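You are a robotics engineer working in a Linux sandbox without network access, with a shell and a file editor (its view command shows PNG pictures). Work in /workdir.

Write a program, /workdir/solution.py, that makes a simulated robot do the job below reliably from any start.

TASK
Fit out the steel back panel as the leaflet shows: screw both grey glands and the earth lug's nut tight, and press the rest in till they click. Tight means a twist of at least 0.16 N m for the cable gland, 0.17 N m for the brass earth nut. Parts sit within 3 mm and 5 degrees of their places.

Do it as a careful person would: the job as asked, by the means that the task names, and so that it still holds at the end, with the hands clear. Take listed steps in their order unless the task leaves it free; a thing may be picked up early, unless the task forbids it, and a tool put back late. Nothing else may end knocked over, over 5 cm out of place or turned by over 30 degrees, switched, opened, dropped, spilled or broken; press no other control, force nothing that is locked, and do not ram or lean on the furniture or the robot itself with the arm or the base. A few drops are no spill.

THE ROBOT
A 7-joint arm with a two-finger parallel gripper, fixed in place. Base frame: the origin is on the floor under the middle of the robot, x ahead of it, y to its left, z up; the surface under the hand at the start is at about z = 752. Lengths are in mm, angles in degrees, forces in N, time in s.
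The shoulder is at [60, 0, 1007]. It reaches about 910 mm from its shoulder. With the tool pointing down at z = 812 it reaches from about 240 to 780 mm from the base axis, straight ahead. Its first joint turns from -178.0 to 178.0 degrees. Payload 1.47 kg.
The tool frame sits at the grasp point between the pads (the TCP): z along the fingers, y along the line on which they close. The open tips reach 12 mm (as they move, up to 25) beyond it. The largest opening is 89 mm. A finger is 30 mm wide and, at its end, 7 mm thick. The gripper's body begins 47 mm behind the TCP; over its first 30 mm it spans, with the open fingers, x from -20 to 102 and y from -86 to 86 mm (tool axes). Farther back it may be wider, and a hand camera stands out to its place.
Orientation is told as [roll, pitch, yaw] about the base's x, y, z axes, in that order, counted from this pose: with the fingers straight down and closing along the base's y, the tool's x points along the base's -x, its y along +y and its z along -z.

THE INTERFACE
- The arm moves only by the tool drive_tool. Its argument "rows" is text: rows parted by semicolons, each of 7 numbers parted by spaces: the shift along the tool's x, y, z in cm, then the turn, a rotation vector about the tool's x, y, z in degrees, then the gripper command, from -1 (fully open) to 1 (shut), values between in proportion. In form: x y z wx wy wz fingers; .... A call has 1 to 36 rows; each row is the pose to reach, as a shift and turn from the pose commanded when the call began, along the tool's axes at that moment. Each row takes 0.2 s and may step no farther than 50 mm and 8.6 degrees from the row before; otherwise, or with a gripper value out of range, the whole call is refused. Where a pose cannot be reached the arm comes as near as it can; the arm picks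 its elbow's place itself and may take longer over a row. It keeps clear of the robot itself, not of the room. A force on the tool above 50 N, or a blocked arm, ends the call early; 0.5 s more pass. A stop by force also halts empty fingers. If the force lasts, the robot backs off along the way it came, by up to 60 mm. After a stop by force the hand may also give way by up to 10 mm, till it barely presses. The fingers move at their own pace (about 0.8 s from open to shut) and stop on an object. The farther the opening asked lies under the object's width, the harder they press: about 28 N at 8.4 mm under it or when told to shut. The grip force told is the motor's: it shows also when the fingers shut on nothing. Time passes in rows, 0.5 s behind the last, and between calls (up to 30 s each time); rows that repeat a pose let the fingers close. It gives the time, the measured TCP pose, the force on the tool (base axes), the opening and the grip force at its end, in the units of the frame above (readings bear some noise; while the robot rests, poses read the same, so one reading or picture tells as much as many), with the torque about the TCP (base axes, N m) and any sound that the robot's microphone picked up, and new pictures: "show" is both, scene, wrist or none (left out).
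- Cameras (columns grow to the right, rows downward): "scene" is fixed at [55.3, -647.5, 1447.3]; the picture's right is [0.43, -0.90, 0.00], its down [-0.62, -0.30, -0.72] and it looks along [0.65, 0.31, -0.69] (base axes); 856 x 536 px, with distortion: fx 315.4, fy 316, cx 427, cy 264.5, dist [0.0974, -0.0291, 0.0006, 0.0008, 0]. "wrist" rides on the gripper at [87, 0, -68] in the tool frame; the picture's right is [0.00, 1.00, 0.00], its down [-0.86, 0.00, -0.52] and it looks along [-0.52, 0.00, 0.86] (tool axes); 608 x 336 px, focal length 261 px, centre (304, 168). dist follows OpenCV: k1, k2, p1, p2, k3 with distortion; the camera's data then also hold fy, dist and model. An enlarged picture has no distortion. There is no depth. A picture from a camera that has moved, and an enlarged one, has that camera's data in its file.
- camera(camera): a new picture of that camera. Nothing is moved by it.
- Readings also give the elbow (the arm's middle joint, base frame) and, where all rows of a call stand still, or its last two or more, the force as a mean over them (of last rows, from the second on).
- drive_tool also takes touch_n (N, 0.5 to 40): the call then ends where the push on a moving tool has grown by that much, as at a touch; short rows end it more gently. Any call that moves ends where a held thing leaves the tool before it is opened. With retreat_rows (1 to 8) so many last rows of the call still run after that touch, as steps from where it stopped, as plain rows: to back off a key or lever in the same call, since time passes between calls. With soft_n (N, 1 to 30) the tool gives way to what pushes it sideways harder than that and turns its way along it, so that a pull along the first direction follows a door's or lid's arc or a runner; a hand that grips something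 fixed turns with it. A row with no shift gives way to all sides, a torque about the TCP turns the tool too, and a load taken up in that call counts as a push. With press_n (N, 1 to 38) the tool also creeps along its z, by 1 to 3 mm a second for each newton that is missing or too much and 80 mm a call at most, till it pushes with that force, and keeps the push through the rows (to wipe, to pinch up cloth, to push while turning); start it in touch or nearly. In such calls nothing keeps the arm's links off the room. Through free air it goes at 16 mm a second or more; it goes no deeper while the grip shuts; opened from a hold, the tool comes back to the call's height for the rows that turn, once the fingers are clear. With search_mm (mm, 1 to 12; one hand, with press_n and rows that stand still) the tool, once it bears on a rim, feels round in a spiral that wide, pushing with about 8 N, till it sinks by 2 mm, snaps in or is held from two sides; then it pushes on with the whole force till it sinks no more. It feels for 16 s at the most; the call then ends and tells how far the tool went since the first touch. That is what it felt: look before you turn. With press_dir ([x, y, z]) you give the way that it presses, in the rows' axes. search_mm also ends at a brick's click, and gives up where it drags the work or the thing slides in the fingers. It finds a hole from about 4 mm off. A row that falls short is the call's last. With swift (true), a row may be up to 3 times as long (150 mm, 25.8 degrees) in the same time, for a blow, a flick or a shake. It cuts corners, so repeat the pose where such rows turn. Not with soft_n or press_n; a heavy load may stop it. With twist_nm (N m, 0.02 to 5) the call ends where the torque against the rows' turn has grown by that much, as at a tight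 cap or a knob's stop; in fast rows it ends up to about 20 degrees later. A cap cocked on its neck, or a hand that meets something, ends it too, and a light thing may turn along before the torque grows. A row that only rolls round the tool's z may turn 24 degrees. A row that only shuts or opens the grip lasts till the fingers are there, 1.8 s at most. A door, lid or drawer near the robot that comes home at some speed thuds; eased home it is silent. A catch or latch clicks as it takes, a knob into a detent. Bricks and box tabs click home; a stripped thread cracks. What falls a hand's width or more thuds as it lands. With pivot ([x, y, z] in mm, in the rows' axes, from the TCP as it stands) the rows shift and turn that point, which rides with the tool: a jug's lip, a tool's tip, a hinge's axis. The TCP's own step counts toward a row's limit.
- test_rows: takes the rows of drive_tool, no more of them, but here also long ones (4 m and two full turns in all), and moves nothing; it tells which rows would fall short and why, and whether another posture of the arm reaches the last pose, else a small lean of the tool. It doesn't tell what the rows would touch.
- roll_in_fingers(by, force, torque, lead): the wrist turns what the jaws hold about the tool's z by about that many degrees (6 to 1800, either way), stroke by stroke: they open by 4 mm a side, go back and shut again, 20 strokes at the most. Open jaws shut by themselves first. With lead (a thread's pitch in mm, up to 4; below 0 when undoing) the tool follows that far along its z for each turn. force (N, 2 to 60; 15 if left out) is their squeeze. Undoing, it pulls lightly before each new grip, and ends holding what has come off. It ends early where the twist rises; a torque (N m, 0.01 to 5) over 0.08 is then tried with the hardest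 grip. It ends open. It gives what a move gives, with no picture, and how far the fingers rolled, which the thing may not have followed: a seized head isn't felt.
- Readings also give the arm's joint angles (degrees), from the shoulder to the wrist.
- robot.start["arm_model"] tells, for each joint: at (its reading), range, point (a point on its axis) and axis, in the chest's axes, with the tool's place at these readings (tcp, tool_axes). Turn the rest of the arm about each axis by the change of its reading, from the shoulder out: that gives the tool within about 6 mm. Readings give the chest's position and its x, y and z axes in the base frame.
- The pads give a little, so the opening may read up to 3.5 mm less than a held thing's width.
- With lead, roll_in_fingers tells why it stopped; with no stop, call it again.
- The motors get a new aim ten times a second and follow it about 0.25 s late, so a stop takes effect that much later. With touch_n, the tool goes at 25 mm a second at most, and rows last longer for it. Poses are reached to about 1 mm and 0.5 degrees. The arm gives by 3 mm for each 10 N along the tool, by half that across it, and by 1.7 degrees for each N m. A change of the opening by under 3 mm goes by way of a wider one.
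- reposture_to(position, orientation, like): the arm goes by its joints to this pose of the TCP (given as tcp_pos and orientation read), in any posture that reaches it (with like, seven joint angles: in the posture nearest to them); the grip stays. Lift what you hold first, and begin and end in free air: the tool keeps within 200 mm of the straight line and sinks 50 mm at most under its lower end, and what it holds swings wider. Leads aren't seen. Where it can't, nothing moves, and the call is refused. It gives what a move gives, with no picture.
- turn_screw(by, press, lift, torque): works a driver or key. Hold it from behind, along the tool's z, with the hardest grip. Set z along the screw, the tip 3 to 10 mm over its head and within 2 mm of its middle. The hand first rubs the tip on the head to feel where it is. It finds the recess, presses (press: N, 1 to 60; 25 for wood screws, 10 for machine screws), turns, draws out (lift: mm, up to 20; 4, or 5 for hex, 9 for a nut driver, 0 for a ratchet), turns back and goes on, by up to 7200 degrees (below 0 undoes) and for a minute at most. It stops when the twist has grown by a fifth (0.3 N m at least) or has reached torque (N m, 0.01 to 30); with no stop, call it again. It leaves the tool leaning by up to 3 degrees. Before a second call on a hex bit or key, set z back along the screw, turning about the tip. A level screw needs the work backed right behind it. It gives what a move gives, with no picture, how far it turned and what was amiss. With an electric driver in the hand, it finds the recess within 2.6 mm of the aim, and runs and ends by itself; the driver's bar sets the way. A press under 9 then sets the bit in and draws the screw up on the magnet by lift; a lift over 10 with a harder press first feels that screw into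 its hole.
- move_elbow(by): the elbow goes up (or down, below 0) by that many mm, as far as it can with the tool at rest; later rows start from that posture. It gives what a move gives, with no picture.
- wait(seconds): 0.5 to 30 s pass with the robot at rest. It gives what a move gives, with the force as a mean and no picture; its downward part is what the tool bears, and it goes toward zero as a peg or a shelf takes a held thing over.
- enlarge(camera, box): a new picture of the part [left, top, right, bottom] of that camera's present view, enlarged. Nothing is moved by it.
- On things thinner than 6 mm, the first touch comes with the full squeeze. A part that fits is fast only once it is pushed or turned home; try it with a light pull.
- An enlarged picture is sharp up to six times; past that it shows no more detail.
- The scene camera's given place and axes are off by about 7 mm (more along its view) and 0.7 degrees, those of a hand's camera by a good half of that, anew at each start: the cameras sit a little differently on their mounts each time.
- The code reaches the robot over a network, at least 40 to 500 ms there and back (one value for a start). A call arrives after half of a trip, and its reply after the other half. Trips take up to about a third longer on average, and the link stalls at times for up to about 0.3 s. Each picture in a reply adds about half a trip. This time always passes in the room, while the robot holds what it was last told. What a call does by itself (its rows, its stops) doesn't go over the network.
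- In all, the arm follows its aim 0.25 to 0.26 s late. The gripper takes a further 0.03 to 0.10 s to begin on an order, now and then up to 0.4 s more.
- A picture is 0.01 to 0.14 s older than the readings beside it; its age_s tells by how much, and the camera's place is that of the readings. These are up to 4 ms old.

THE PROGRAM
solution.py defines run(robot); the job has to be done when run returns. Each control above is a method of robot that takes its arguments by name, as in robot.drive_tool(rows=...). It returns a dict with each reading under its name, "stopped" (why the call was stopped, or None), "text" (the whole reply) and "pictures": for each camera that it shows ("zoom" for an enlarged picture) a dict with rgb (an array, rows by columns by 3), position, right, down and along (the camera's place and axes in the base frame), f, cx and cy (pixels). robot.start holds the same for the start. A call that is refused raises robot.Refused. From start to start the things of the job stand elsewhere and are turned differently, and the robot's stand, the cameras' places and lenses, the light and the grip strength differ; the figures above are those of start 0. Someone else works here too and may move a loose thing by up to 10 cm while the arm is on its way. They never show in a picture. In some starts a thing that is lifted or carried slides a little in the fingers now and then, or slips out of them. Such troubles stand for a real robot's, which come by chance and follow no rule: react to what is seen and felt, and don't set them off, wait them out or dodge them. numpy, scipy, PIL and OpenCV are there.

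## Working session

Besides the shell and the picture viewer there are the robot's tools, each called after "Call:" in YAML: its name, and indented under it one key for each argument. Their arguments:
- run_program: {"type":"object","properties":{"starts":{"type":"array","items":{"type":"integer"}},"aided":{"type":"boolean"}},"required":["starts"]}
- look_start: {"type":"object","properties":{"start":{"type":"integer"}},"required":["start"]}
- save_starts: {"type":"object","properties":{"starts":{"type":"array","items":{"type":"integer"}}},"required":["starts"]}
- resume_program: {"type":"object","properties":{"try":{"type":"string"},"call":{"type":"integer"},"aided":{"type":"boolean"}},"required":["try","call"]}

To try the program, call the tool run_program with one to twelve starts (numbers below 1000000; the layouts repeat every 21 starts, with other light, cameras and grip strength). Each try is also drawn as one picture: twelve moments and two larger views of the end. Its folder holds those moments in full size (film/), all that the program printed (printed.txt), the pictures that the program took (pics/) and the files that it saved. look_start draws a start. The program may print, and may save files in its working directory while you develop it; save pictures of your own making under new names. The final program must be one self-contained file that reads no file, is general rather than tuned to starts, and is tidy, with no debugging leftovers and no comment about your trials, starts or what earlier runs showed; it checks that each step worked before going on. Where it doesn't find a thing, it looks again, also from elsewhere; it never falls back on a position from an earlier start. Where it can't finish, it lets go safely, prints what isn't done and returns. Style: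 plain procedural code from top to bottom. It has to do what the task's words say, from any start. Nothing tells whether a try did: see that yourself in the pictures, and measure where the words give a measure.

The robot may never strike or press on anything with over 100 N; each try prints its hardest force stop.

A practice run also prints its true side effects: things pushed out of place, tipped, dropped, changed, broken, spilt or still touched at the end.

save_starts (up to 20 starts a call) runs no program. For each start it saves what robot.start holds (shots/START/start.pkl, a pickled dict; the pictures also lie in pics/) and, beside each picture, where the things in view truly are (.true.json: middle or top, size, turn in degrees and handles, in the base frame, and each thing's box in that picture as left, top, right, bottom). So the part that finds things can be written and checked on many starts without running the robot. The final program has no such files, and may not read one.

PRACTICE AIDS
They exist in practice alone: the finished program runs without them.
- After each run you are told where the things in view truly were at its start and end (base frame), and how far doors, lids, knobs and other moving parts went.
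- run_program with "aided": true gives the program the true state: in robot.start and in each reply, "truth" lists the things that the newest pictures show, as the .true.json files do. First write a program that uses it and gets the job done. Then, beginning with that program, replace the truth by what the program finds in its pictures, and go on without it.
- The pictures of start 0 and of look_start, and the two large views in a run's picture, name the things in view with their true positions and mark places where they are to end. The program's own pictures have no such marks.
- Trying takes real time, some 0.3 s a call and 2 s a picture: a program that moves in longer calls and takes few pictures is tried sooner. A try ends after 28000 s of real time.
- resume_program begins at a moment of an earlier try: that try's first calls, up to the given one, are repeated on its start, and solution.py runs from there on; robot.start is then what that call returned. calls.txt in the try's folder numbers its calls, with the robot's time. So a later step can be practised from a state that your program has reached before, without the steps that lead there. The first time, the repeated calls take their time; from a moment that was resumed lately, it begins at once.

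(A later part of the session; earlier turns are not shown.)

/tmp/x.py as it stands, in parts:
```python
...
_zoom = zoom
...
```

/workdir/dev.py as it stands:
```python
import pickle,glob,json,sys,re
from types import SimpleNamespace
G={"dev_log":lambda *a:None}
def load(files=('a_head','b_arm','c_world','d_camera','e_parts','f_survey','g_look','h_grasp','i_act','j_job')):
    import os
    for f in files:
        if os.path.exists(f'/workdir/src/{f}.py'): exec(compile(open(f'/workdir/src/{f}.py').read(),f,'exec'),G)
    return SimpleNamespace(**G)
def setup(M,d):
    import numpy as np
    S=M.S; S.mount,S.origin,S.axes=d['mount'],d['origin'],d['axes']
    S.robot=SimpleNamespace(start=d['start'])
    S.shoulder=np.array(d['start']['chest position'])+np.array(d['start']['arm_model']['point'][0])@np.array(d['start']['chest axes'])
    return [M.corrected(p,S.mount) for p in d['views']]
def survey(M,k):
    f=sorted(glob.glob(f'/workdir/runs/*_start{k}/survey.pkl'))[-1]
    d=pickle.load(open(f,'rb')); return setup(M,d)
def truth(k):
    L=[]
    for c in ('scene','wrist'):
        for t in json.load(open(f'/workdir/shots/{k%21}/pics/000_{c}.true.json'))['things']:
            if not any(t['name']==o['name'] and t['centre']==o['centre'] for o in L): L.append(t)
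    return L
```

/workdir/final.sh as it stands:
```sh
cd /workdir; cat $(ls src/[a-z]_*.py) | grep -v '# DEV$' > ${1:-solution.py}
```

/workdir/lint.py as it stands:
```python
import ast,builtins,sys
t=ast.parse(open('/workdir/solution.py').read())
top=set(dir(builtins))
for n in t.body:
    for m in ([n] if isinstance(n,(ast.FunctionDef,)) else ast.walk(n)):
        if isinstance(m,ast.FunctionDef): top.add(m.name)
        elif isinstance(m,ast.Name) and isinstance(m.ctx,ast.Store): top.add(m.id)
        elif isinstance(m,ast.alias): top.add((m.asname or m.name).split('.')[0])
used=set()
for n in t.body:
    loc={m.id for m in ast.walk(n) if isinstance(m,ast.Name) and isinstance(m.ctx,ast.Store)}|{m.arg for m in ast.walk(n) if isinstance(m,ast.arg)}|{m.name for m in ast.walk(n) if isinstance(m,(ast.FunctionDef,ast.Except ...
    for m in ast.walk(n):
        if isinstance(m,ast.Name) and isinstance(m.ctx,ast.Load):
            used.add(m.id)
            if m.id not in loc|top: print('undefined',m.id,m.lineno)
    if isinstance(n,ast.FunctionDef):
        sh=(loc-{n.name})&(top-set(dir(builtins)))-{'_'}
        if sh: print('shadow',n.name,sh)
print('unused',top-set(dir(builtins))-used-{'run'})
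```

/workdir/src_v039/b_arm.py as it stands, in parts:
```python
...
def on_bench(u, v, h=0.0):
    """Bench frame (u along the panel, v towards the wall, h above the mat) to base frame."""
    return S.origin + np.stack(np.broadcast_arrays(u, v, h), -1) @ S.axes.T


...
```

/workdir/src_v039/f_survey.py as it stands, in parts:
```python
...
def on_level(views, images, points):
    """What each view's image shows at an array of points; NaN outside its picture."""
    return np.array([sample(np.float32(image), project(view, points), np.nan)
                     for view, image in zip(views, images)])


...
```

Call:
run_program:
  starts: [78]
  aided: true

```text
start 78: the program ran to its end; ended at 250 s after 197 calls; force stops 0; side effects: bp gland is still touched; picture: runs/042_start78/film.png
truly, at the start (base frame, mm): earth lug middle [566.0, -437.0, 767.0], turned -96.0 degrees; rubber buffer middle [632.0, 17.0, 750.0], turned -58.0 degrees; rubber buffer middle [564.0, 339.0, 750.0], turned -141.0 degrees; rubber buffer middle [632.0, 279.0, 750.0], turned 111.0 degrees; rubber buffer middle [340.0, 166.0, 750.0], turned -140.0 degrees; stepped grommet middle [519.0, 284.0, 752.0], turned -158.0 degrees; stepped grommet middle [552.0, 171.0, 755.0], turned 133.0 degrees; stepped grommet middle [363.0, 290.0, 752.0], turned 12.0 degrees; cable clip middle [639.0, -273.0, 751.0], turned 40.0 degrees; cable clip middle [358.0, -371.0, 751.0], turned 180.0 degrees; cable clip middle [315.0, -338.0, 751.0], turned 1.0 degrees; vent grille middle [727.0, 168.0, 748.0], turned 24.0 degrees; green signal lamp middle [307.0, -175.0, 754.0], turned -17.0 degrees; red signal lamp middle [426.0, -629.0, 751.0], turned -22.0 degrees; cable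 gland middle [538.0, -626.0, 753.0], turned -139.0 degrees; cable gland middle [301.0, -419.0, 758.0], turned 121.0 degrees
truly, at the end (base frame, mm): rubber buffer middle [564.0, 339.0, 750.0], turned -141.0 degrees; rubber buffer middle [340.0, 166.0, 750.0], turned -140.0 degrees; stepped grommet middle [519.0, 284.0, 752.0], turned -158.0 degrees; stepped grommet middle [363.0, 290.0, 752.0], turned 12.0 degrees; cable clip middle [639.0, -273.0, 751.0], turned 40.0 degrees; cable clip middle [358.0, -371.0, 751.0], turned 180.0 degrees; cable clip middle [315.0, -338.0, 751.0], turned 1.0 degrees; vent grille middle [727.0, 168.0, 748.0], turned 24.0 degrees; green signal lamp middle [307.0, -175.0, 754.0], turned -17.0 degrees; red signal lamp middle [426.0, -629.0, 751.0], turned -22.0 degrees; cable gland middle [443.0, 320.0, 783.0], turned -43.0 degrees; cable gland middle [301.0, -419.0, 758.0], turned 121.0 degrees; slotted corner post middle [375.0, 671.0, 798.0], turned -90.0 degrees; steel rim frame middle [535.0, 743.0, 757.0], turned -90.0 degrees
```

```bash
cd /workdir && cp sol_v039.py solution.py; cut -c1-170 runs/042_start78/log.txt | tail -n +5
```

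```text
94 inspect white 1.06 -> gland 0.73 [475.7  62.1  13.6] t94 3 truth cable gland e[0.3 0.5 0.2] t93
94 --- grasp gland direct False lean 60 tool 30 x -4 open 40 rest 0
100 rep [-53.  46.   0.  85.  15.  19. 158.] [-52.  46.  -2.  85.  18.  19. 156.] [444.  30.  84.] True
101 last look 0.61 [ 0.  -0.1 -0.2]
111 at grasp [-0.4 -0.5 -0.1] None
112 gripped 30.7 28.3 [-0.9, 0.2, 0.4]
114 low [[466, 51, 74], [301, 83, 95], [136, 115, 83], [-29, 146, 52], [-192, 112, 80], [-315, 20, 69], [-481, -7, 67]]
118 CARRY STOP [232.  97.  92.] stopped in row 14: the held thing left the tool; the commanded pose is now the measured one
119 LOST 0.0 [234.  97. 141.] None
123 rep [  1.  -2.  12. 112.  -2.  58.  82.] [ -7.  -2.  19. 112.  -2.  58.  82.] [-254.   89.  289.] True
125 rep [ 62. -32.   0. 121. -15.  83.  63.] [ 59. -32.   2. 122. -14.  83.  62.] [-420. -204.  400.] True
128 rep [ -3. -46.   0. 127.   1.  90.  -3.] [ -3. -46.  -0. 127.   1.  90.  -3.] [-138. -151.  408.] True
132 rep [-64. -29.   0. 119.  15.  83. -65.] [-65. -29.   1. 119.  16.  83. -65.] [ 140. -204.  400.] True
134 rep [-77.  16.   0.  72.  17.  84. -78.] [-73.  16.  -5.  72.  19.  85. -79.] [ 397. -215.  398.] True
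137 rep [-63.   3.   0.  98.  24.  53. -79.] [-64.   3.   0.  98.  24.  53. -79.] [357. -91. 393.] True
139 rep [-44.   5.   0.  87.  12.  76. -46.] [-51.   5.   7.  87.  11.  76. -46.] [200.   7. 400.] True
142 rep [  8. -23.   0. 116.  -2.  70.   8.] [  8. -23.   0. 116.  -2.  70.   9.] [-201.    6.  400.] True
146 rep [ 43.   2.   0.  91. -12.  75.  45.] [ 36.   2.   7.  91. -12.  75.  44.] [-478.    6.  401.] True
149 rep [ 23.  -5.   0. 108. -10.  48.  29.] [ 25.  -5.  -2. 108. -10.  49.  29.] [-349.  112.  388.] True
152 rep [-17.  -2.   0.  99.   6.  64. -19.] [-14.  -2.  -3.  99.   5.  64. -19.] [ -8. 110. 396.] True
156 rep [-45.  -3.   0. 111.  28.  35. -68.] [-26.  -3. -19. 111.  27.  35. -68.] [250.  34. 387.] True
157 SURVEY black:1.46/56@-320,258 black:1.28/40@-356,86 blue:1.13/32@-320,78 blue:1.11/29@-432,44 blue:1.08/29@-440,-112 white:1.05/24@418,16 black:0.95/25@-166,158 black
161 rep [ -50.   39.    0.   84.  -13.   43. -141.] [ -50.   39.   -0.   84.  -12.   43. -142.] [391.  11. 120.] True
168 rep [-60.  53.   0.  57.  18.  68.  94.] [-58.  53.  -4.  57.  21.  68.  92.] [427.  -9. 120.] True
171 rep [-41.  49.   0.  68. -32.  63.  -9.] [-39.  49.  -2.  68. -30.  62. -10.] [373.  39. 112.] True
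172 inspect white 1.05 -> gland 0.52 [416.3  16.4  13.3] t94 3 truth cable gland e[ 0.5 -0.1 -0.1] t93
172 --- grasp gland direct False lean 60 tool 31 x 6 open 54 rest 0
180 rep [-52.  48.  -1.  72.   4.  57.  47.] [-51.  48.  -1.  73.   4.  57.  47.] [378.   3.  77.] True
182 rep [-64.  46.   0.  77.  38.  53. 105.] [-63.  47.  -2.  76.  40.  54. 104.] [425. -27.  95.] True
182 last look 0.75 [0.8 0.  0.1]
189 at grasp [-0.3  0.  -0.2] None
191 gripped 26.4 28.1 [-0.5, -2.6, -0.1]
192 low [[420, 5, 70], [273, 63, 103], [126, 120, 89], [-24, 138, 57], [-180, 113, 79], [-291, 17, 68], [-440, -32, 48]]
204 carried [-71.  43.  69.   8. -79. -50.  46.] [ 0.1  0.9 -0.6]
204 hold 0.35 [ 0.2 -0.   0.3] 2.9 truth cable gland e[-0.3 -0.5 -0.1] t4
209 put [-470.  -32.    0.] [-0.1 -0.3  1.1] [0.0, 0.4, 0.9] True
215 RISEN [-387.  -31.  150.] [-75.  55.  87. 146.  14.  22. -98.] None
216 RISEN [-388.  -32.  240.] [-85.  50. 103. 144.  16.  31. -89.] None
218 rep [ -37.   25.   51.  135.   43.   48. -104.] [ -36.   25.   51.  135.   44.   48. -104.] [-389.  -68.   73.] True
221 rep [  11.    0.    0.  126.   70.   65. -119.] [   8.    0.    3.  126.   71.   64. -119.] [-420.   19.  264.] True
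223 rep [  28.    2.    0.  130.   24.   48. -118.] [  17.    2.   11.  130.   23.   48. -118.] [-408.  -44.  145.] True
225 rep [  45.    4.    0.  135.  -23.   31. -116.] [  43.    4.    2.  135.  -23.   32. -117.] [-470.  -59.  125.] True
228 rep [ 46.  27.   0.  97. -10.  71. -30.] [ 47.  27.  -2.  97.  -9.  71. -30.] [-497.  -28.  125.] True
232 rep [ 32.  23.   0. 104.  15.  65.  44.] [ 32.  22.  -1. 104.  15.  65.  44.] [-460.   -6.  124.] True
232 inspect white 0.52 -> gland 0.73 [-469.8  -31.3   18.4] t0 3 truth cable gland e[ 0.4  0.  -0.1] t0
232 --- grasp gland direct True lean 0 tool 0 x 0 open 42 rest 0
236 rep [ 40.  15.   0. 120.  -0.  46.  23.] [ 37.  15.   3. 120.  -1.  46.  24.] [-470.  -31.  106.] True
237 last look 0.62 [ 0.1 -0.  -0. ]
247 at grasp [-0.2  0.4  0.1] None
248 gripped 25.2 28.3 [0.1, 0.4, 0.3]
```

View /workdir/runs/042_start78/film.png

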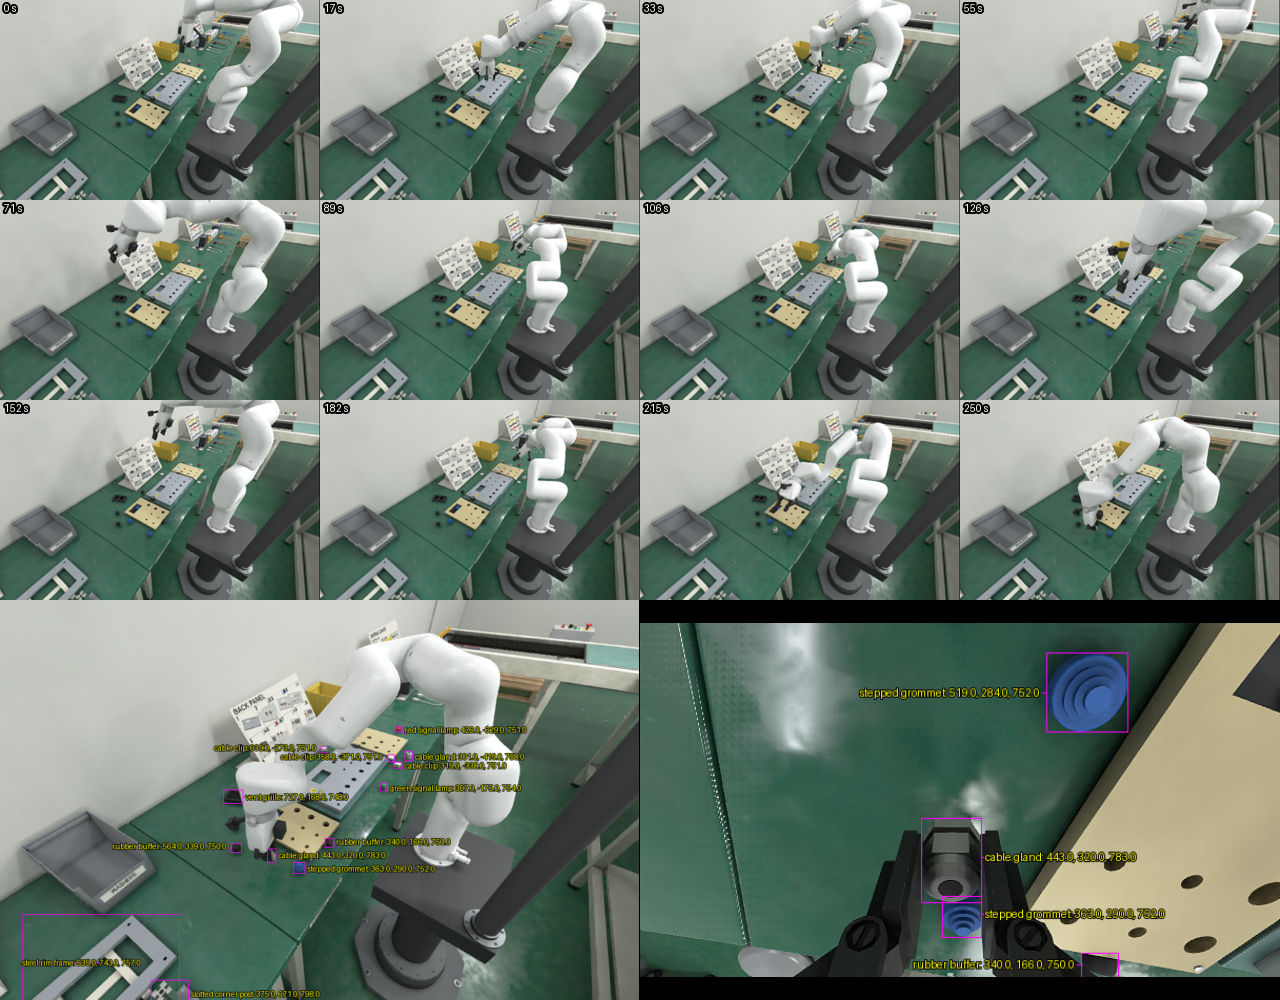

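```bash
cd /workdir && sh final.sh && python3 lint.py | grep -v "{'u'}"; grep -c -E "dev_|DEV" solution.py; awk 'length>120' solution.py | wc -l; cp -r src src_v043; cp solution.py sol_v043.py; md5sum solution.py; diff sol_v039.py solution.py
```

```text
unused set()
0
0
2c346b2b874b6f305f6b6130439992db  solution.py
442a443,452
> def joint_way(p, R, goal):
>     """The postures along the lowest clear way by the joints to a pose; None where there is none."""
>     start, here = np.array(S.reply["joint angles"]), (S.p, S.R)
>     if passable(start, goal, here):
>         return [start, goal]
>     pairs = product(ways_out(*here, start, here), ways_out(p, R, goal))
>     pairs = sorted(pairs, key=lambda ends: ends[0][0] + ends[1][0])
>     return next(([start, a, b, goal] for (_, a), (_, b) in pairs if passable(a, b, here)), None)
> 
> 
454,459c464,468
<     start, here = np.array(S.reply["joint angles"]), (S.p, S.R)
<     stops = [start, goal]
<     if not passable(start, goal, here):
<         pairs = product(ways_out(*here, start, here), ways_out(p, R, goal))
<         pairs = sorted(pairs, key=lambda ends: ends[0][0] + ends[1][0])
<         stops = next(([start, a, b, goal] for (_, a), (_, b) in pairs if passable(a, b, here)), None)
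---
>     stops = joint_way(p, R, goal)
>     for _ in range(4):
>         if stops is None and to_bench(S.p)[2] < 380:  # higher up the arm has room to change its posture
>             shift(90 * Z, 18)
>             stops = joint_way(p, R, goal)
1717a1727,1728
>     if len(views) < len(STATIONS):  # under half of the stations were reached
>         return
1785c1796
<         if S.stale and offsets:
---
>         while S.stale and offsets:
```

Call:
run_program:
  starts: [99,79,80,81,82,83,84,85]

```text
start 99: the program ran to its end; ended at 1767 s after 1011 calls; force stops 0; side effects: none; picture: runs/043_start99/film.png
truly, at the start (base frame, mm): earth lug middle [566.0, -437.0, 767.0], turned -96.0 degrees; rubber buffer middle [632.0, 17.0, 750.0], turned -58.0 degrees; rubber buffer middle [564.0, 339.0, 750.0], turned -141.0 degrees; rubber buffer middle [632.0, 279.0, 750.0], turned 111.0 degrees; rubber buffer middle [340.0, 166.0, 750.0], turned -140.0 degrees; stepped grommet middle [519.0, 284.0, 752.0], turned -158.0 degrees; stepped grommet middle [552.0, 171.0, 755.0], turned 133.0 degrees; stepped grommet middle [363.0, 290.0, 752.0], turned 12.0 degrees; cable clip middle [639.0, -273.0, 751.0], turned 40.0 degrees; cable clip middle [358.0, -371.0, 751.0], turned 180.0 degrees; cable clip middle [315.0, -338.0, 751.0], turned 1.0 degrees; vent grille middle [727.0, 168.0, 748.0], turned 24.0 degrees; green signal lamp middle [307.0, -175.0, 754.0], turned -17.0 degrees; red signal lamp middle [426.0, -629.0, 751.0], turned -22.0 degrees; cable gland middle [538.0, -626.0, 753.0], turned -139.0 degrees; cable gland middle [301.0, -419.0, 758.0], turned 121.0 degrees
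truly, at the end (base frame, mm): earth lug middle [476.0, -9.0, 774.0], turned -90.0 degrees; rubber buffer middle [558.0, 18.0, 773.0], turned -99.0 degrees; rubber buffer middle [558.0, -318.0, 773.0], turned -177.0 degrees; rubber buffer middle [392.0, 18.0, 773.0], turned 78.0 degrees; rubber buffer middle [392.0, -318.0, 773.0], turned 95.0 degrees; stepped grommet middle [413.0, -85.0, 776.0], turned 63.0 degrees; stepped grommet middle [413.0, -135.0, 776.0], turned 110.0 degrees; stepped grommet middle [413.0, -35.0, 776.0], turned -110.0 degrees; cable clip middle [475.0, -170.0, 774.0], turned 90.0 degrees; vent grille middle [527.0, -80.0, 772.0], turned -90.0 degrees; green signal lamp middle [537.0, -190.0, 775.0], turned -4.0 degrees; red signal lamp middle [537.0, -245.0, 775.0], turned 100.0 degrees; cable gland middle [413.0, -262.0, 780.0], turned -180.0 degrees; cable gland middle [413.0, -198.0, 780.0], turned -180.0 degrees; brass earth nut middle [475.0, 5.0, 781.0], turned 48.0 degrees
The panel is fitted out.

start 79: the program ran to its end; ended at 1737 s after 774 calls; force stops 0; side effects: none; picture: runs/043_start79/film.png
truly, at the start (base frame, mm): earth lug middle [639.0, 238.0, 767.0], turned -45.0 degrees; rubber buffer middle [218.0, 646.0, 753.0], turned -117.0 degrees; rubber buffer middle [247.0, 563.0, 757.0], turned 118.0 degrees; rubber buffer middle [135.0, 366.0, 750.0], turned 88.0 degrees; rubber buffer middle [-32.0, 594.0, 750.0], turned -61.0 degrees; stepped grommet middle [7.0, 485.0, 752.0], turned 179.0 degrees; stepped grommet middle [173.0, 783.0, 752.0], turned 16.0 degrees; stepped grommet middle [413.0, 527.0, 752.0], turned -154.0 degrees; cable clip middle [663.0, 41.0, 751.0], turned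 -22.0 degrees; cable clip middle [375.0, 155.0, 751.0], turned 118.0 degrees; cable clip middle [496.0, 12.0, 751.0], turned 90.0 degrees; vent grille middle [299.0, 749.0, 748.0], turned 147.0 degrees; green signal lamp middle [786.0, 104.0, 754.0], turned 51.0 degrees; red signal lamp middle [694.0, 308.0, 754.0], turned 152.0 degrees; cable gland middle [551.0, -45.0, 753.0], turned -130.0 degrees; cable gland middle [302.0, 224.0, 758.0], turned 72.0 degrees
truly, at the end (base frame, mm): earth lug middle [272.0, 470.0, 774.0], turned -45.0 degrees; rubber buffer middle [549.0, 311.0, 773.0], turned -144.0 degrees; rubber buffer middle [194.0, 431.0, 773.0], turned 66.0 degrees; rubber buffer middle [311.0, 549.0, 773.0], turned 60.0 degrees; rubber buffer middle [431.0, 194.0, 773.0], turned -125.0 degrees; stepped grommet middle [281.0, 373.0, 776.0], turned -173.0 degrees; stepped grommet middle [317.0, 338.0, 776.0], turned -17.0 degrees; stepped grommet middle [246.0, 409.0, 776.0], turned -110.0 degrees; cable clip middle [424.0, 318.0, 774.0], turned -45.0 degrees; cable clip middle [385.0, 357.0, 774.0], turned -45.0 degrees; cable clip middle [463.0, 279.0, 774.0], turned -45.0 degrees; vent grille middle [359.0, 457.0, 772.0], turned 135.0 degrees; green signal lamp middle [443.0, 387.0, 775.0], turned 104.0 degrees; red signal lamp middle [482.0, 348.0, 775.0], turned 173.0 degrees; cable gland middle [407.0, 248.0, 780.0], turned -134.0 degrees; cable gland middle [361.0, 293.0, 780.0], turned 45.0 degrees
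The panel is fitted out.

start 80: the program ran to its end; ended at 1637 s after 891 calls; force stops 0; side effects: none; picture: runs/043_start80/film.png
truly, at the start (base frame, mm): earth lug middle [570.0, -133.0, 767.0], turned -90.0 degrees; rubber buffer middle [631.0, 596.0, 750.0], turned 143.0 degrees; rubber buffer middle [639.0, 316.0, 750.0], turned -178.0 degrees; rubber buffer middle [284.0, 235.0, 750.0], turned -106.0 degrees; rubber buffer middle [656.0, 404.0, 750.0], turned -110.0 degrees; stepped grommet middle [308.0, 310.0, 752.0], turned -152.0 degrees; stepped grommet middle [311.0, 550.0, 752.0], turned 178.0 degrees; stepped grommet middle [297.0, 464.0, 752.0], turned -152.0 degrees; cable clip middle [288.0, -184.0, 751.0], turned 87.0 degrees; cable clip middle [704.0, -143.0, 751.0], turned 85.0 degrees; cable clip middle [643.0, -56.0, 751.0], turned -26.0 degrees; vent grille middle [406.0, 643.0, 748.0], turned 53.0 degrees; green signal lamp middle [506.0, -298.0, 754.0], turned 110.0 degrees; red signal lamp middle [312.0, -121.0, 754.0], turned -102.0 degrees; cable gland middle [366.0, -301.0, 758.0], turned 161.0 degrees; cable gland middle [640.0, -2.0, 758.0], turned -148.0 degrees
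truly, at the end (base frame, mm): earth lug middle [475.0, 291.0, 774.0], turned -90.0 degrees; rubber buffer middle [558.0, -18.0, 773.0], turned 168.0 degrees; rubber buffer middle [558.0, 318.0, 773.0], turned 140.0 degrees; rubber buffer middle [392.0, 318.0, 773.0], turned -102.0 degrees; rubber buffer middle [392.0, -18.0, 773.0], turned -162.0 degrees; stepped grommet middle [413.0, 265.0, 776.0], turned -142.0 degrees; stepped grommet middle [413.0, 215.0, 776.0], turned 156.0 degrees; stepped grommet middle [413.0, 165.0, 776.0], turned 176.0 degrees; cable clip middle [475.0, 130.0, 774.0], turned -90.0 degrees; cable clip middle [475.0, 20.0, 774.0], turned 90.0 degrees; cable clip middle [475.0, 75.0, 774.0], turned 90.0 degrees; vent grille middle [527.0, 220.0, 772.0], turned 90.0 degrees; green signal lamp middle [537.0, 110.0, 775.0], turned 153.0 degrees; red signal lamp middle [537.0, 55.0, 775.0], turned -97.0 degrees; cable gland middle [413.0, 102.0, 780.0], turned 180.0 degrees; cable gland middle [413.0, 38.0, 780.0], turned 0.0 degrees
The panel is fitted out.

start 81: the program ran to its end; ended at 1718 s after 868 calls; force stops 0; side effects: none; picture: runs/043_start81/film.png
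truly, at the start (base frame, mm): earth lug middle [620.0, -133.0, 767.0], turned -90.0 degrees; rubber buffer middle [347.0, 439.0, 750.0], turned 64.0 degrees; rubber buffer middle [608.0, 587.0, 750.0], turned 145.0 degrees; rubber buffer middle [497.0, 416.0, 758.0], turned 36.0 degrees; rubber buffer middle [703.0, 507.0, 750.0], turned -131.0 degrees; stepped grommet middle [356.0, 353.0, 752.0], turned -154.0 degrees; stepped grommet middle [473.0, 612.0, 752.0], turned 106.0 degrees; stepped grommet middle [346.0, 218.0, 752.0], turned -153.0 degrees; cable clip middle [471.0, -351.0, 751.0], turned 39.0 degrees; cable clip middle [686.0, -261.0, 751.0], turned -79.0 degrees; cable clip middle [436.0, -285.0, 751.0], turned 27.0 degrees; vent grille middle [610.0, 485.0, 757.0], turned -90.0 degrees; green signal lamp middle [530.0, -300.0, 754.0], turned 94.0 degrees; red signal lamp middle [677.0, -102.0, 751.0], turned -90.0 degrees; cable gland middle [640.0, -302.0, 758.0], turned 94.0 degrees; cable gland middle [690.0, 137.0, 758.0], turned -47.0 degrees
truly, at the end (base frame, mm): earth lug middle [525.0, 290.0, 774.0], turned -90.0 degrees; rubber buffer middle [442.0, -18.0, 773.0], turned 4.0 degrees; rubber buffer middle [608.0, -18.0, 773.0], turned -178.0 degrees; rubber buffer middle [442.0, 318.0, 773.0], turned 32.0 degrees; rubber buffer middle [608.0, 318.0, 773.0], turned -93.0 degrees; stepped grommet middle [463.0, 215.0, 776.0], turned -149.0 degrees; stepped grommet middle [463.0, 165.0, 776.0], turned 155.0 degrees; stepped grommet middle [463.0, 265.0, 776.0], turned -123.0 degrees; cable clip middle [525.0, 20.0, 774.0], turned 90.0 degrees; cable clip middle [525.0, 130.0, 774.0], turned 90.0 degrees; cable clip middle [525.0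, 75.0, 774.0], turned 90.0 degrees; vent grille middle [577.0, 220.0, 772.0], turned -90.0 degrees; green signal lamp middle [587.0, 110.0, 775.0], turned 148.0 degrees; red signal lamp middle [587.0, 55.0, 775.0], turned -62.0 degrees; cable gland middle [463.0, 102.0, 780.0], turned -179.0 degrees; cable gland middle [463.0, 38.0, 780.0], turned -120.0 degrees
The panel is fitted out.

start 82: the program ran to its end; ended at 1577 s after 872 calls; force stops 0; side effects: none; picture: runs/043_start82/film.png
truly, at the start (base frame, mm): earth lug middle [670.0, -233.0, 767.0], turned -90.0 degrees; rubber buffer middle [744.0, 207.0, 750.0], turned -154.0 degrees; rubber buffer middle [596.0, 460.0, 751.0], turned 20.0 degrees; rubber buffer middle [395.0, 330.0, 750.0], turned -19.0 degrees; rubber buffer middle [606.0, 530.0, 750.0], turned 113.0 degrees; stepped grommet middle [392.0, 257.0, 752.0], turned -23.0 degrees; stepped grommet middle [396.0, 442.0, 752.0], turned 93.0 degrees; stepped grommet middle [605.0, 310.0, 761.0], turned -90.0 degrees; cable clip middle [524.0, -382.0, 748.0], turned -170.0 degrees; cable clip middle [513.0, -170.0, 753.0], turned 180.0 degrees; cable clip middle [701.0, -382.0, 751.0], turned -129.0 degrees; vent grille middle [660.0, 385.0, 757.0], turned -90.0 degrees; green signal lamp middle [729.0, -156.0, 754.0], turned 71.0 degrees; red signal lamp middle [408.0, 50.0, 754.0], turned -7.0 degrees; cable gland middle [412.0, -102.0, 758.0], turned -35.0 degrees; cable gland middle [740.0, -5.0, 758.0], turned -157.0 degrees
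truly, at the end (base frame, mm): earth lug middle [574.0, 191.0, 774.0], turned -91.0 degrees; rubber buffer middle [658.0, 218.0, 773.0], turned 134.0 degrees; rubber buffer middle [492.0, -118.0, 773.0], turned -83.0 degrees; rubber buffer middle [492.0, 218.0, 773.0], turned -39.0 degrees; rubber buffer middle [658.0, -118.0, 773.0], turned 75.0 degrees; stepped grommet middle [513.0, 115.0, 776.0], turned -6.0 degrees; stepped grommet middle [513.0, 65.0, 776.0], turned 56.0 degrees; stepped grommet middle [513.0, 165.0, 776.0], turned -66.0 degrees; cable clip middle [575.0, -25.0, 774.0], turned 90.0 degrees; cable clip middle [575.0, 30.0, 774.0], turned -90.0 degrees; cable clip middle [575.0, -80.0, 774.0], turned 90.0 degrees; vent grille middle [627.0, 120.0, 772.0], turned -90.0 degrees; green signal lamp middle [637.0, 10.0, 775.0], turned 77.0 degrees; red signal lamp middle [637.0, -45.0, 775.0], turned -11.0 degrees; cable gland middle [513.0, 2.0, 780.0], turned 0.0 degrees; cable gland middle [513.0, -62.0, 780.0], turned -180.0 degrees
The panel is fitted out.

start 83: the program ran to its end; ended at 1811 s after 1128 calls; force stops 0; side effects: none; picture: runs/043_start83/film.png
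truly, at the start (base frame, mm): earth lug middle [639.0, 238.0, 767.0], turned -45.0 degrees; rubber buffer middle [-48.0, 593.0, 750.0], turned 18.0 degrees; rubber buffer middle [414.0, 546.0, 750.0], turned 159.0 degrees; rubber buffer middle [65.0, 750.0, 750.0], turned -88.0 degrees; rubber buffer middle [194.0, 769.0, 750.0], turned -58.0 degrees; stepped grommet middle [154.0, 394.0, 755.0], turned 84.0 degrees; stepped grommet middle [378.0, 604.0, 752.0], turned 86.0 degrees; stepped grommet middle [255.0, 272.0, 752.0], turned 85.0 degrees; cable clip middle [588.0, -19.0, 751.0], turned 62.0 degrees; cable clip middle [446.0, 135.0, 758.0], turned -66.0 degrees; cable clip middle [617.0, 362.0, 751.0], turned 19.0 degrees; vent grille middle [67.0, 431.0, 753.0], turned -116.0 degrees; green signal lamp middle [340.0, 158.0, 754.0], turned -38.0 degrees; red signal lamp middle [380.0, 124.0, 754.0], turned 56.0 degrees; cable gland middle [471.0, 507.0, 758.0], turned 175.0 degrees; cable gland middle [782.0, 324.0, 758.0], turned 140.0 degrees
truly, at the end (base frame, mm): earth lug middle [639.0, 238.0, 767.0], turned -45.0 degrees; rubber buffer middle [-48.0, 593.0, 750.0], turned 18.0 degrees; rubber buffer middle [414.0, 546.0, 750.0], turned 159.0 degrees; rubber buffer middle [65.0, 750.0, 750.0], turned -88.0 degrees; rubber buffer middle [194.0, 769.0, 750.0], turned -58.0 degrees; stepped grommet middle [154.0, 394.0, 755.0], turned 84.0 degrees; stepped grommet middle [378.0, 604.0, 752.0], turned 86.0 degrees; stepped grommet middle [255.0, 272.0, 752.0], turned 85.0 degrees; cable clip middle [588.0, -19.0, 751.0], turned 62.0 degrees; cable clip middle [446.0, 135.0, 758.0], turned -66.0 degrees; cable clip middle [617.0, 362.0, 751.0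], turned 19.0 degrees; vent grille middle [67.0, 431.0, 753.0], turned -116.0 degrees; green signal lamp middle [340.0, 158.0, 754.0], turned -38.0 degrees; red signal lamp middle [380.0, 124.0, 754.0], turned 56.0 degrees; cable gland middle [406.0, 248.0, 780.0], turned 165.0 degrees; cable gland middle [728.0, -145.0, 753.0], turned 63.0 degrees
Not done: gland, grommet, grommet, grommet, clip, clip, clip, grille, green lamp, red lamp, lug, nut, buffer, buffer, buffer, buffer

start 84: the program ran to its end; ended at 1854 s after 1038 calls; force stops 0; side effects: none; picture: runs/043_start84/film.png
truly, at the start (base frame, mm): earth lug middle [570.0, -83.0, 767.0], turned -90.0 degrees; rubber buffer middle [574.0, 610.0, 750.0], turned -172.0 degrees; rubber buffer middle [295.0, 516.0, 750.0], turned -77.0 degrees; rubber buffer middle [656.0, 485.0, 750.0], turned 167.0 degrees; rubber buffer middle [298.0, 567.0, 750.0], turned 2.0 degrees; stepped grommet middle [614.0, 308.0, 755.0], turned -106.0 degrees; stepped grommet middle [456.0, 647.0, 752.0], turned 127.0 degrees; stepped grommet middle [472.0, 421.0, 764.0], turned -169.0 degrees; cable clip middle [315.0, 159.0, 751.0], turned 51.0 degrees; cable clip middle [316.0, -185.0, 751.0], turned 45.0 degrees; cable clip middle [613.0, -109.0, 751.0], turned -1.0 degrees; vent grille middle [298.0, 337.0, 748.0], turned -64.0 degrees; green signal lamp middle [301.0, -16.0, 754.0], turned -25.0 degrees; red signal lamp middle [611.0, 97.0, 754.0], turned -141.0 degrees; cable gland middle [617.0, -156.0, 758.0], turned -99.0 degrees; cable gland middle [769.0, -112.0, 758.0], turned -24.0 degrees
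truly, at the end (base frame, mm): earth lug middle [475.0, 340.0, 774.0], turned -90.0 degrees; rubber buffer middle [392.0, 368.0, 773.0], turned 150.0 degrees; rubber buffer middle [392.0, 32.0, 773.0], turned -146.0 degrees; rubber buffer middle [558.0, 368.0, 773.0], turned -158.0 degrees; rubber buffer middle [558.0, 32.0, 773.0], turned -65.0 degrees; stepped grommet middle [413.0, 315.0, 776.0], turned -17.0 degrees; stepped grommet middle [413.0, 215.0, 776.0], turned -166.0 degrees; stepped grommet middle [413.0, 265.0, 776.0], turned 121.0 degrees; cable clip middle [475.0, 70.0, 774.0], turned 90.0 degrees; cable clip middle [475.0, 180.0, 774.0], turned 90.0 degrees; cable clip middle [475.0, 125.0, 774.0], turned 90.0 degrees; vent grille middle [527.0, 270.0, 772.0], turned -90.0 degrees; green signal lamp middle [537.0, 160.0, 775.0], turned 24.0 degrees; red signal lamp middle [537.0, 105.0, 775.0], turned -137.0 degrees; cable gland middle [413.0, 152.0, 780.0], turned -60.0 degrees; cable gland middle [413.0, 88.0, 780.0], turned 0.0 degrees
The panel is fitted out.

start 85: the program ran to its end; ended at 1623 s after 795 calls; force stops 0; side effects: none; picture: runs/043_start85/film.png
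truly, at the start (base frame, mm): earth lug middle [709.0, 168.0, 767.0], turned -45.0 degrees; rubber buffer middle [157.0, 329.0, 750.0], turned 75.0 degrees; rubber buffer middle [136.0, 594.0, 750.0], turned 133.0 degrees; rubber buffer middle [377.0, 686.0, 750.0], turned -172.0 degrees; rubber buffer middle [190.0, 425.0, 758.0], turned 16.0 degrees; stepped grommet middle [494.0, 479.0, 752.0], turned 108.0 degrees; stepped grommet middle [431.0, 528.0, 752.0], turned 25.0 degrees; stepped grommet middle [225.0, 322.0, 752.0], turned 71.0 degrees; cable clip middle [818.0, 35.0, 751.0], turned 169.0 degrees; cable clip middle [782.0, 229.0, 751.0], turned 120.0 degrees; cable clip middle [605.0, -84.0, 751.0], turned 173.0 degrees; vent grille middle [265.0, 598.0, 757.0], turned -45.0 degrees; green signal lamp middle [545.0, -42.0, 754.0], turned -144.0 degrees; red signal lamp middle [677.0, -120.0, 754.0], turned -177.0 degrees; cable gland middle [481.0, 23.0, 758.0], turned 21.0 degrees; cable gland middle [354.0, 141.0, 758.0], turned -135.0 degrees
truly, at the end (base frame, mm): earth lug middle [342.0, 400.0, 774.0], turned -45.0 degrees; rubber buffer middle [382.0, 478.0, 773.0], turned 43.0 degrees; rubber buffer middle [619.0, 241.0, 773.0], turned 33.0 degrees; rubber buffer middle [264.0, 361.0, 773.0], turned 3.0 degrees; stepped grommet middle [387.0, 267.0, 776.0], turned 41.0 degrees; stepped grommet middle [352.0, 303.0, 776.0], turned -75.0 degrees; stepped grommet middle [317.0, 338.0, 776.0], turned 21.0 degrees; cable clip middle [495.0, 248.0, 774.0], turned 135.0 degrees; cable clip middle [456.0, 287.0, 774.0], turned 135.0 degrees; vent grille middle [429.0, 387.0, 772.0], turned -45.0 degrees; green signal lamp middle [514.0,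 316.0, 775.0], turned -112.0 degrees; red signal lamp middle [553.0, 277.0, 775.0], turned -142.0 degrees; cable gland middle [432.0, 223.0, 780.0], turned 45.0 degrees; cable gland middle [477.0, 178.0, 780.0], turned -135.0 degrees; brass earth nut middle [332.0, 410.0, 781.0], turned -132.0 degrees; panel leaflet middle [684.0, 503.0, 873.0], turned -43.0 degrees
The panel is fitted out.
```

```bash
cd /workdir; cat nsurv.py; python3 nsurv.py 043 2>&1 | cut -c1-400; awk '{print substr($4,1,1)}' runs/043_start83/calls.txt | tr -d '\n' | sed 's/\(r*dee\)\{6,\}/ SURVEY\n/g'; python3 -c "
import numpy as np
o=np.array([371.5,371.5]);u=np.array([1,-1])/2**.5;v=np.array([1,1])/2**.5
for p in ([728,-145],[471,507],[782,324]): print((np.array(p)-o)@u,(np.array(p)-o)@v)"
```

```text
import sys,glob
for run in sys.argv[1:]:
  for d in sorted(glob.glob(f'runs/{run}_*')):
    L=[l.split() for l in open(d+'/calls.txt')]
    pairs=[i for i in range(len(L)-1) if L[i][3]=='enlarge' and L[i+1][3]=='enlarge']
    groups=[]
    for i in pairs:
        if groups and i-groups[-1][-1]<12: groups[-1].append(i)
        else: groups.append([i])
    print(d[5:],[(L[g[0]][0],''.join(l[3][0] for l in L[g[0]-30:g[0]])) for g in groups[1:] if len(g)>5])
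043_start79 []
043_start80 [('631', 'ddddrderderdedrdeddddddddddrrd')]
043_start81 []
043_start82 [('603', 'ddderderdedrderderderderdedrrd')]
043_start83 [('121', 'rdddddrrrderderderrderrdedrrrd'), ('297', 'rderderdedrrrdeddddddddddddrrd'), ('466', 'rderderderderderderderderdedrd'), ('588', 'derderderderrderderderderderrd'), ('692', 'erderderrderrrderderderderderd'), ('824', 'erderderderderderderderderderd'), ('896', 'rderderderderderderderderderrd'), ('1043', 'erderderderderderderderderderd')]
043_start84 [('867', 'errderderdedrdedddddddddddddrd')]
043_start85 []
043_start99 [('526', 'erderdedrderderderderderdedrrd'), ('887', 'ddddrderderdedrdeddddddddddrrd')]
rerderderderderderrderderderrde SURVEY
rderrderdedrrrrdddddrrrderderderrderrded SURVEY
rderderrdedrdedddddddeddddrderderdedrdeddddddddeddddrderderdedrdedddddddeddddrderderdedrdedddddddddeddddrderderdedrrrdedddddddddddd SURVEY
rderderdedrdeddddddddedddddrddddddderderderderderderderderderderderderderderderderderderderderderderderderderderderderderded SURVEY
rderderderderderderderderderderderderrderrrrderderderderderderrderderderderde SURVEY
rderderderderderderderderderderderderderrderrrderderderderde SURVEY
rderderderderderderderderderderderderderderderderderderderderderderderderderderderderde SURVEY
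rderderderderderderderderde SURVEY
rderderderderderderderderderderderderderderderderderderderderderderderderderderderderderderderderderde SURVEY
rderderderderderderderderderderderderderrded617.304219975856 -113.13708498984758
-25.455844122715703 166.17009357883865
323.8549057834387 256.6797615707167
```

View /workdir/runs/043_start83/film.png

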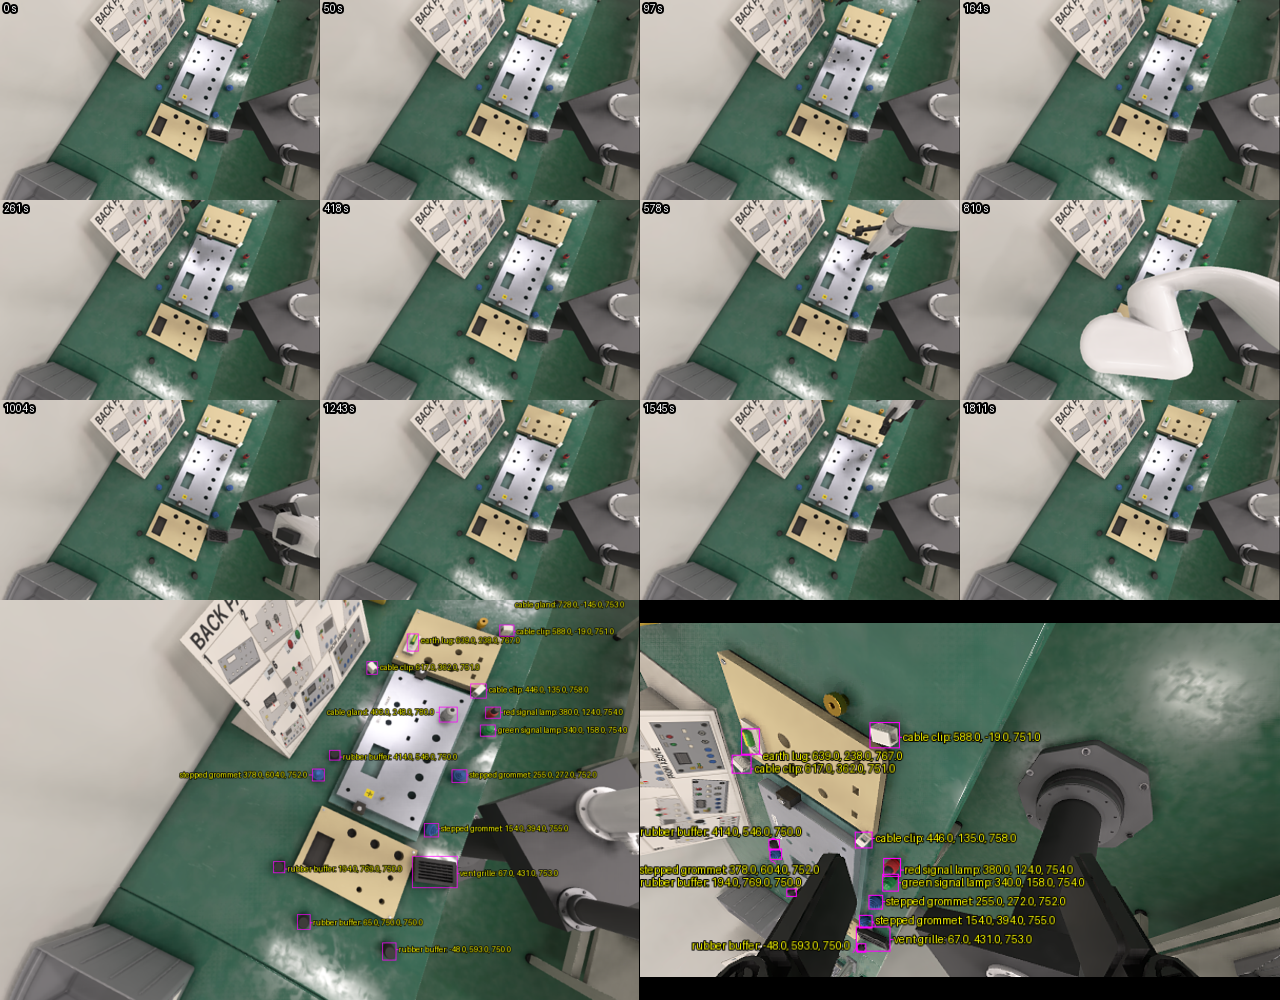

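```bash
cd /workdir && python3 - <<'E'
import json,glob,numpy as np,cv2
P=np.array([728,-145,753.])
out=[]
for f in sorted(glob.glob('runs/043_start83/pics/*_zoom.json'),key=lambda f:int(f.split('/')[-1].split('_')[0])):
    j=json.load(open(f)); A=np.array([j['right'],j['down'],j['along']]); l=A@(P-j['position'])
    px=np.array([j['cx'],j['cy']])+j['f']*l[:2]/l[2]
    if l[2]>0 and 0<px[0]<608 and 0<px[1]<336: out.append((f,px.round(),round(j['f'])))
print(len(glob.glob('runs/043_start83/pics/*_zoom.json')))
print([(o[0].split('/')[-1][:4],o[1].tolist(),o[2]) for o in out])
ims=[]
for f,px,_ in (out[:2]+out[-4:]):
    im=cv2.imread(f[:-4]+'png'); cv2.circle(im,tuple(px.astype(int).tolist()),25,(0,0,255),1); cv2.putText(im,f.split('/')[-1],(5,20),0,.6,(0,255,255),2); ims.append(im)
cv2.imwrite('viz/a.png',np.vstack([np.hstack(ims[i:i+2]) for i in (0,2,4)]))
E
sed -n 280,298p runs/043_start83/calls.txt | tr '\n' '|'; ls runs/*/survey.pkl | wc -l
```

```text
404
[('002_', [379.0, 29.0], 261), ('053_', [559.0, 140.0], 434), ('058_', [290.0, 141.0], 434), ('063_', [219.0, 329.0], 434), ('067_', [456.0, 329.0], 434), ('157_', [560.0, 138.0], 434), ('162_', [289.0, 140.0], 434), ('166_', [219.0, 329.0], 434), ('170_', [459.0, 331.0], 434), ('350_', [498.0, 101.0], 434), ('354_', [226.0, 100.0], 434), ('357_', [562.0, 293.0], 434), ('358_', [160.0, 293.0], 434), ('362_', [403.0, 297.0], 434), ('526_', [556.0, 141.0], 434), ('530_', [288.0, 141.0], 434), ('534_', [218.0, 330.0], 434), ('538_', [459.0, 329.0], 434), ('652_', [556.0, 140.0], 434), ('656_', [289.0, 141.0], 434), ('660_', [219.0, 328.0], 434), ('664_', [456.0, 330.0], 434), ('760_', [499.0, 100.0], 434), ('764_', [226.0, 100.0], 434), ('767_', [562.0, 294.0], 434), ('768_', [160.0, 294.0], 434), ('772_', [403.0, 297.0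], 434), ('893_', [556.0, 140.0], 434), ('898_', [289.0, 141.0], 434), ('902_', [218.0, 329.0], 434), ('906_', [459.0, 329.0], 434), ('971_', [350.0, 180.0], 434), ('1116', [554.0, 143.0], 434), ('1120', [289.0, 141.0], 434), ('1124', [219.0, 328.0], 434), ('1129', [459.0, 328.0], 434)]
280 457.5 s drive_tool|281 457.7 s enlarge|282 460.0 s drive_tool|283 463.1 s drive_tool|284 464.9 s drive_tool|285 466.0 s drive_tool|286 467.1 s drive_tool|287 468.2 s drive_tool|288 469.4 s drive_tool|289 471.1 s drive_tool|290 472.9 s drive_tool|291 479.3 s drive_tool|292 480.8 s drive_tool|293 482.9 s drive_tool|294 485.7 s reposture_to|295 488.2 s reposture_to|296 489.2 s drive_tool|297 489.4 s enlarge|298 489.7 s enlarge|22
```

View /workdir/viz/a.png

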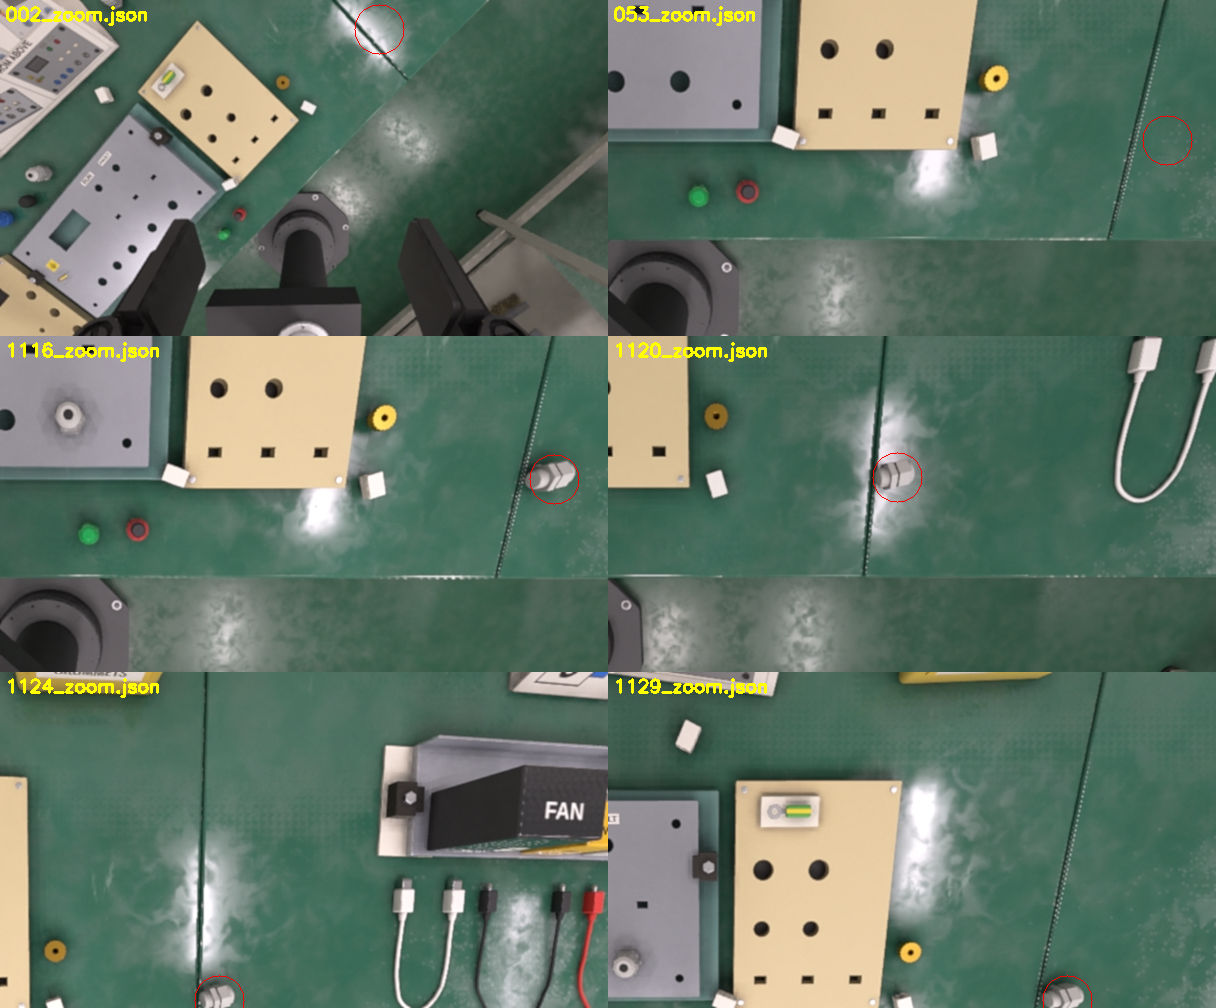

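```bash
cd /workdir && cat > t_ends.py <<'E'
import dev,pickle,glob,numpy as np,cv2,warnings
warnings.simplefilter('ignore')
M=dev.load(); S=M.S
tiles=[]
for f in sorted(glob.glob('runs/*/survey.pkl'))[:21]:
    views=dev.setup(M,pickle.load(open(f,'rb')))
    row=[]
    for u0,u1 in ((-900,-540),(540,900)):
        u,v=np.meshgrid(np.arange(u0,u1,3.),np.arange(460,-240,-3.))
        im=np.nan_to_num(np.nanmedian(M.on_level(views,[x.rgb for x in views],M.on_bench(u,v,0)),0)).astype(np.uint8)[...,::-1].copy()
        for uu in (640,700,760):
            c=int((np.sign(u0)*uu-u0)/3); im[::4,c]=(0,0,255)
        im[int(360/3),::4]=(0,0,255)
        row.append(im)
    t=np.hstack(row+[np.zeros((len(row[0]),6,3),np.uint8)]); cv2.putText(t,f.split('start')[1].split('/')[0],(105,230),0,.5,(0,255,255),1); tiles.append(t)
cv2.imwrite('viz/a.png',np.vstack([np.hstack(tiles[i:i+7]) for i in (0,7,14)]))
E
python3 t_ends.py; grep -n "MAT\|ROOM" src/*.py | cut -c1-170
```

```text
src/a_head.py:46:MAT = (-590, 590, -222, 455, 0)
src/a_head.py:53:ROOM = [(-900, -640, -222, 600, 140), (640, 900, -222, 600, 140), (-900, -760, 100, 600, 320),
src/c_world.py:23:    for u0, u1, v0, v1, h in JIG + BOARDS + [LUG_REST] + POCKETS + ROOM:
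src/c_world.py:166:    risk = (6 * ramp(places[..., 1], 0, MAT[2]) + 8 * over(WINDOW, places, 35) + 3 * over(POCKETS[0], places, 25)
src/f_survey.py:90:    places = np.stack(np.meshgrid(np.arange(MAT[0] + 10, MAT[1] - 10, step), np.arange(MAT[2], MAT[3], step)), -1)
src/f_survey.py:118:    places = np.stack(np.meshgrid(np.arange(MAT[0] + 10, MAT[1] - 10, step), np.arange(MAT[2], MAT[3], step)), -1)
src/h_grasp.py:70:    places = np.stack(np.meshgrid(np.arange(-540, 541, 10), np.arange(MAT[2] + 40, 250, 10)), -1).reshape(-1, 2)
src/i_act.py:184:        if (swept[..., 2] > height_at(S.grown[1], swept) - 2).all() and swept[..., 1].min() > MAT[2] + 10:
```

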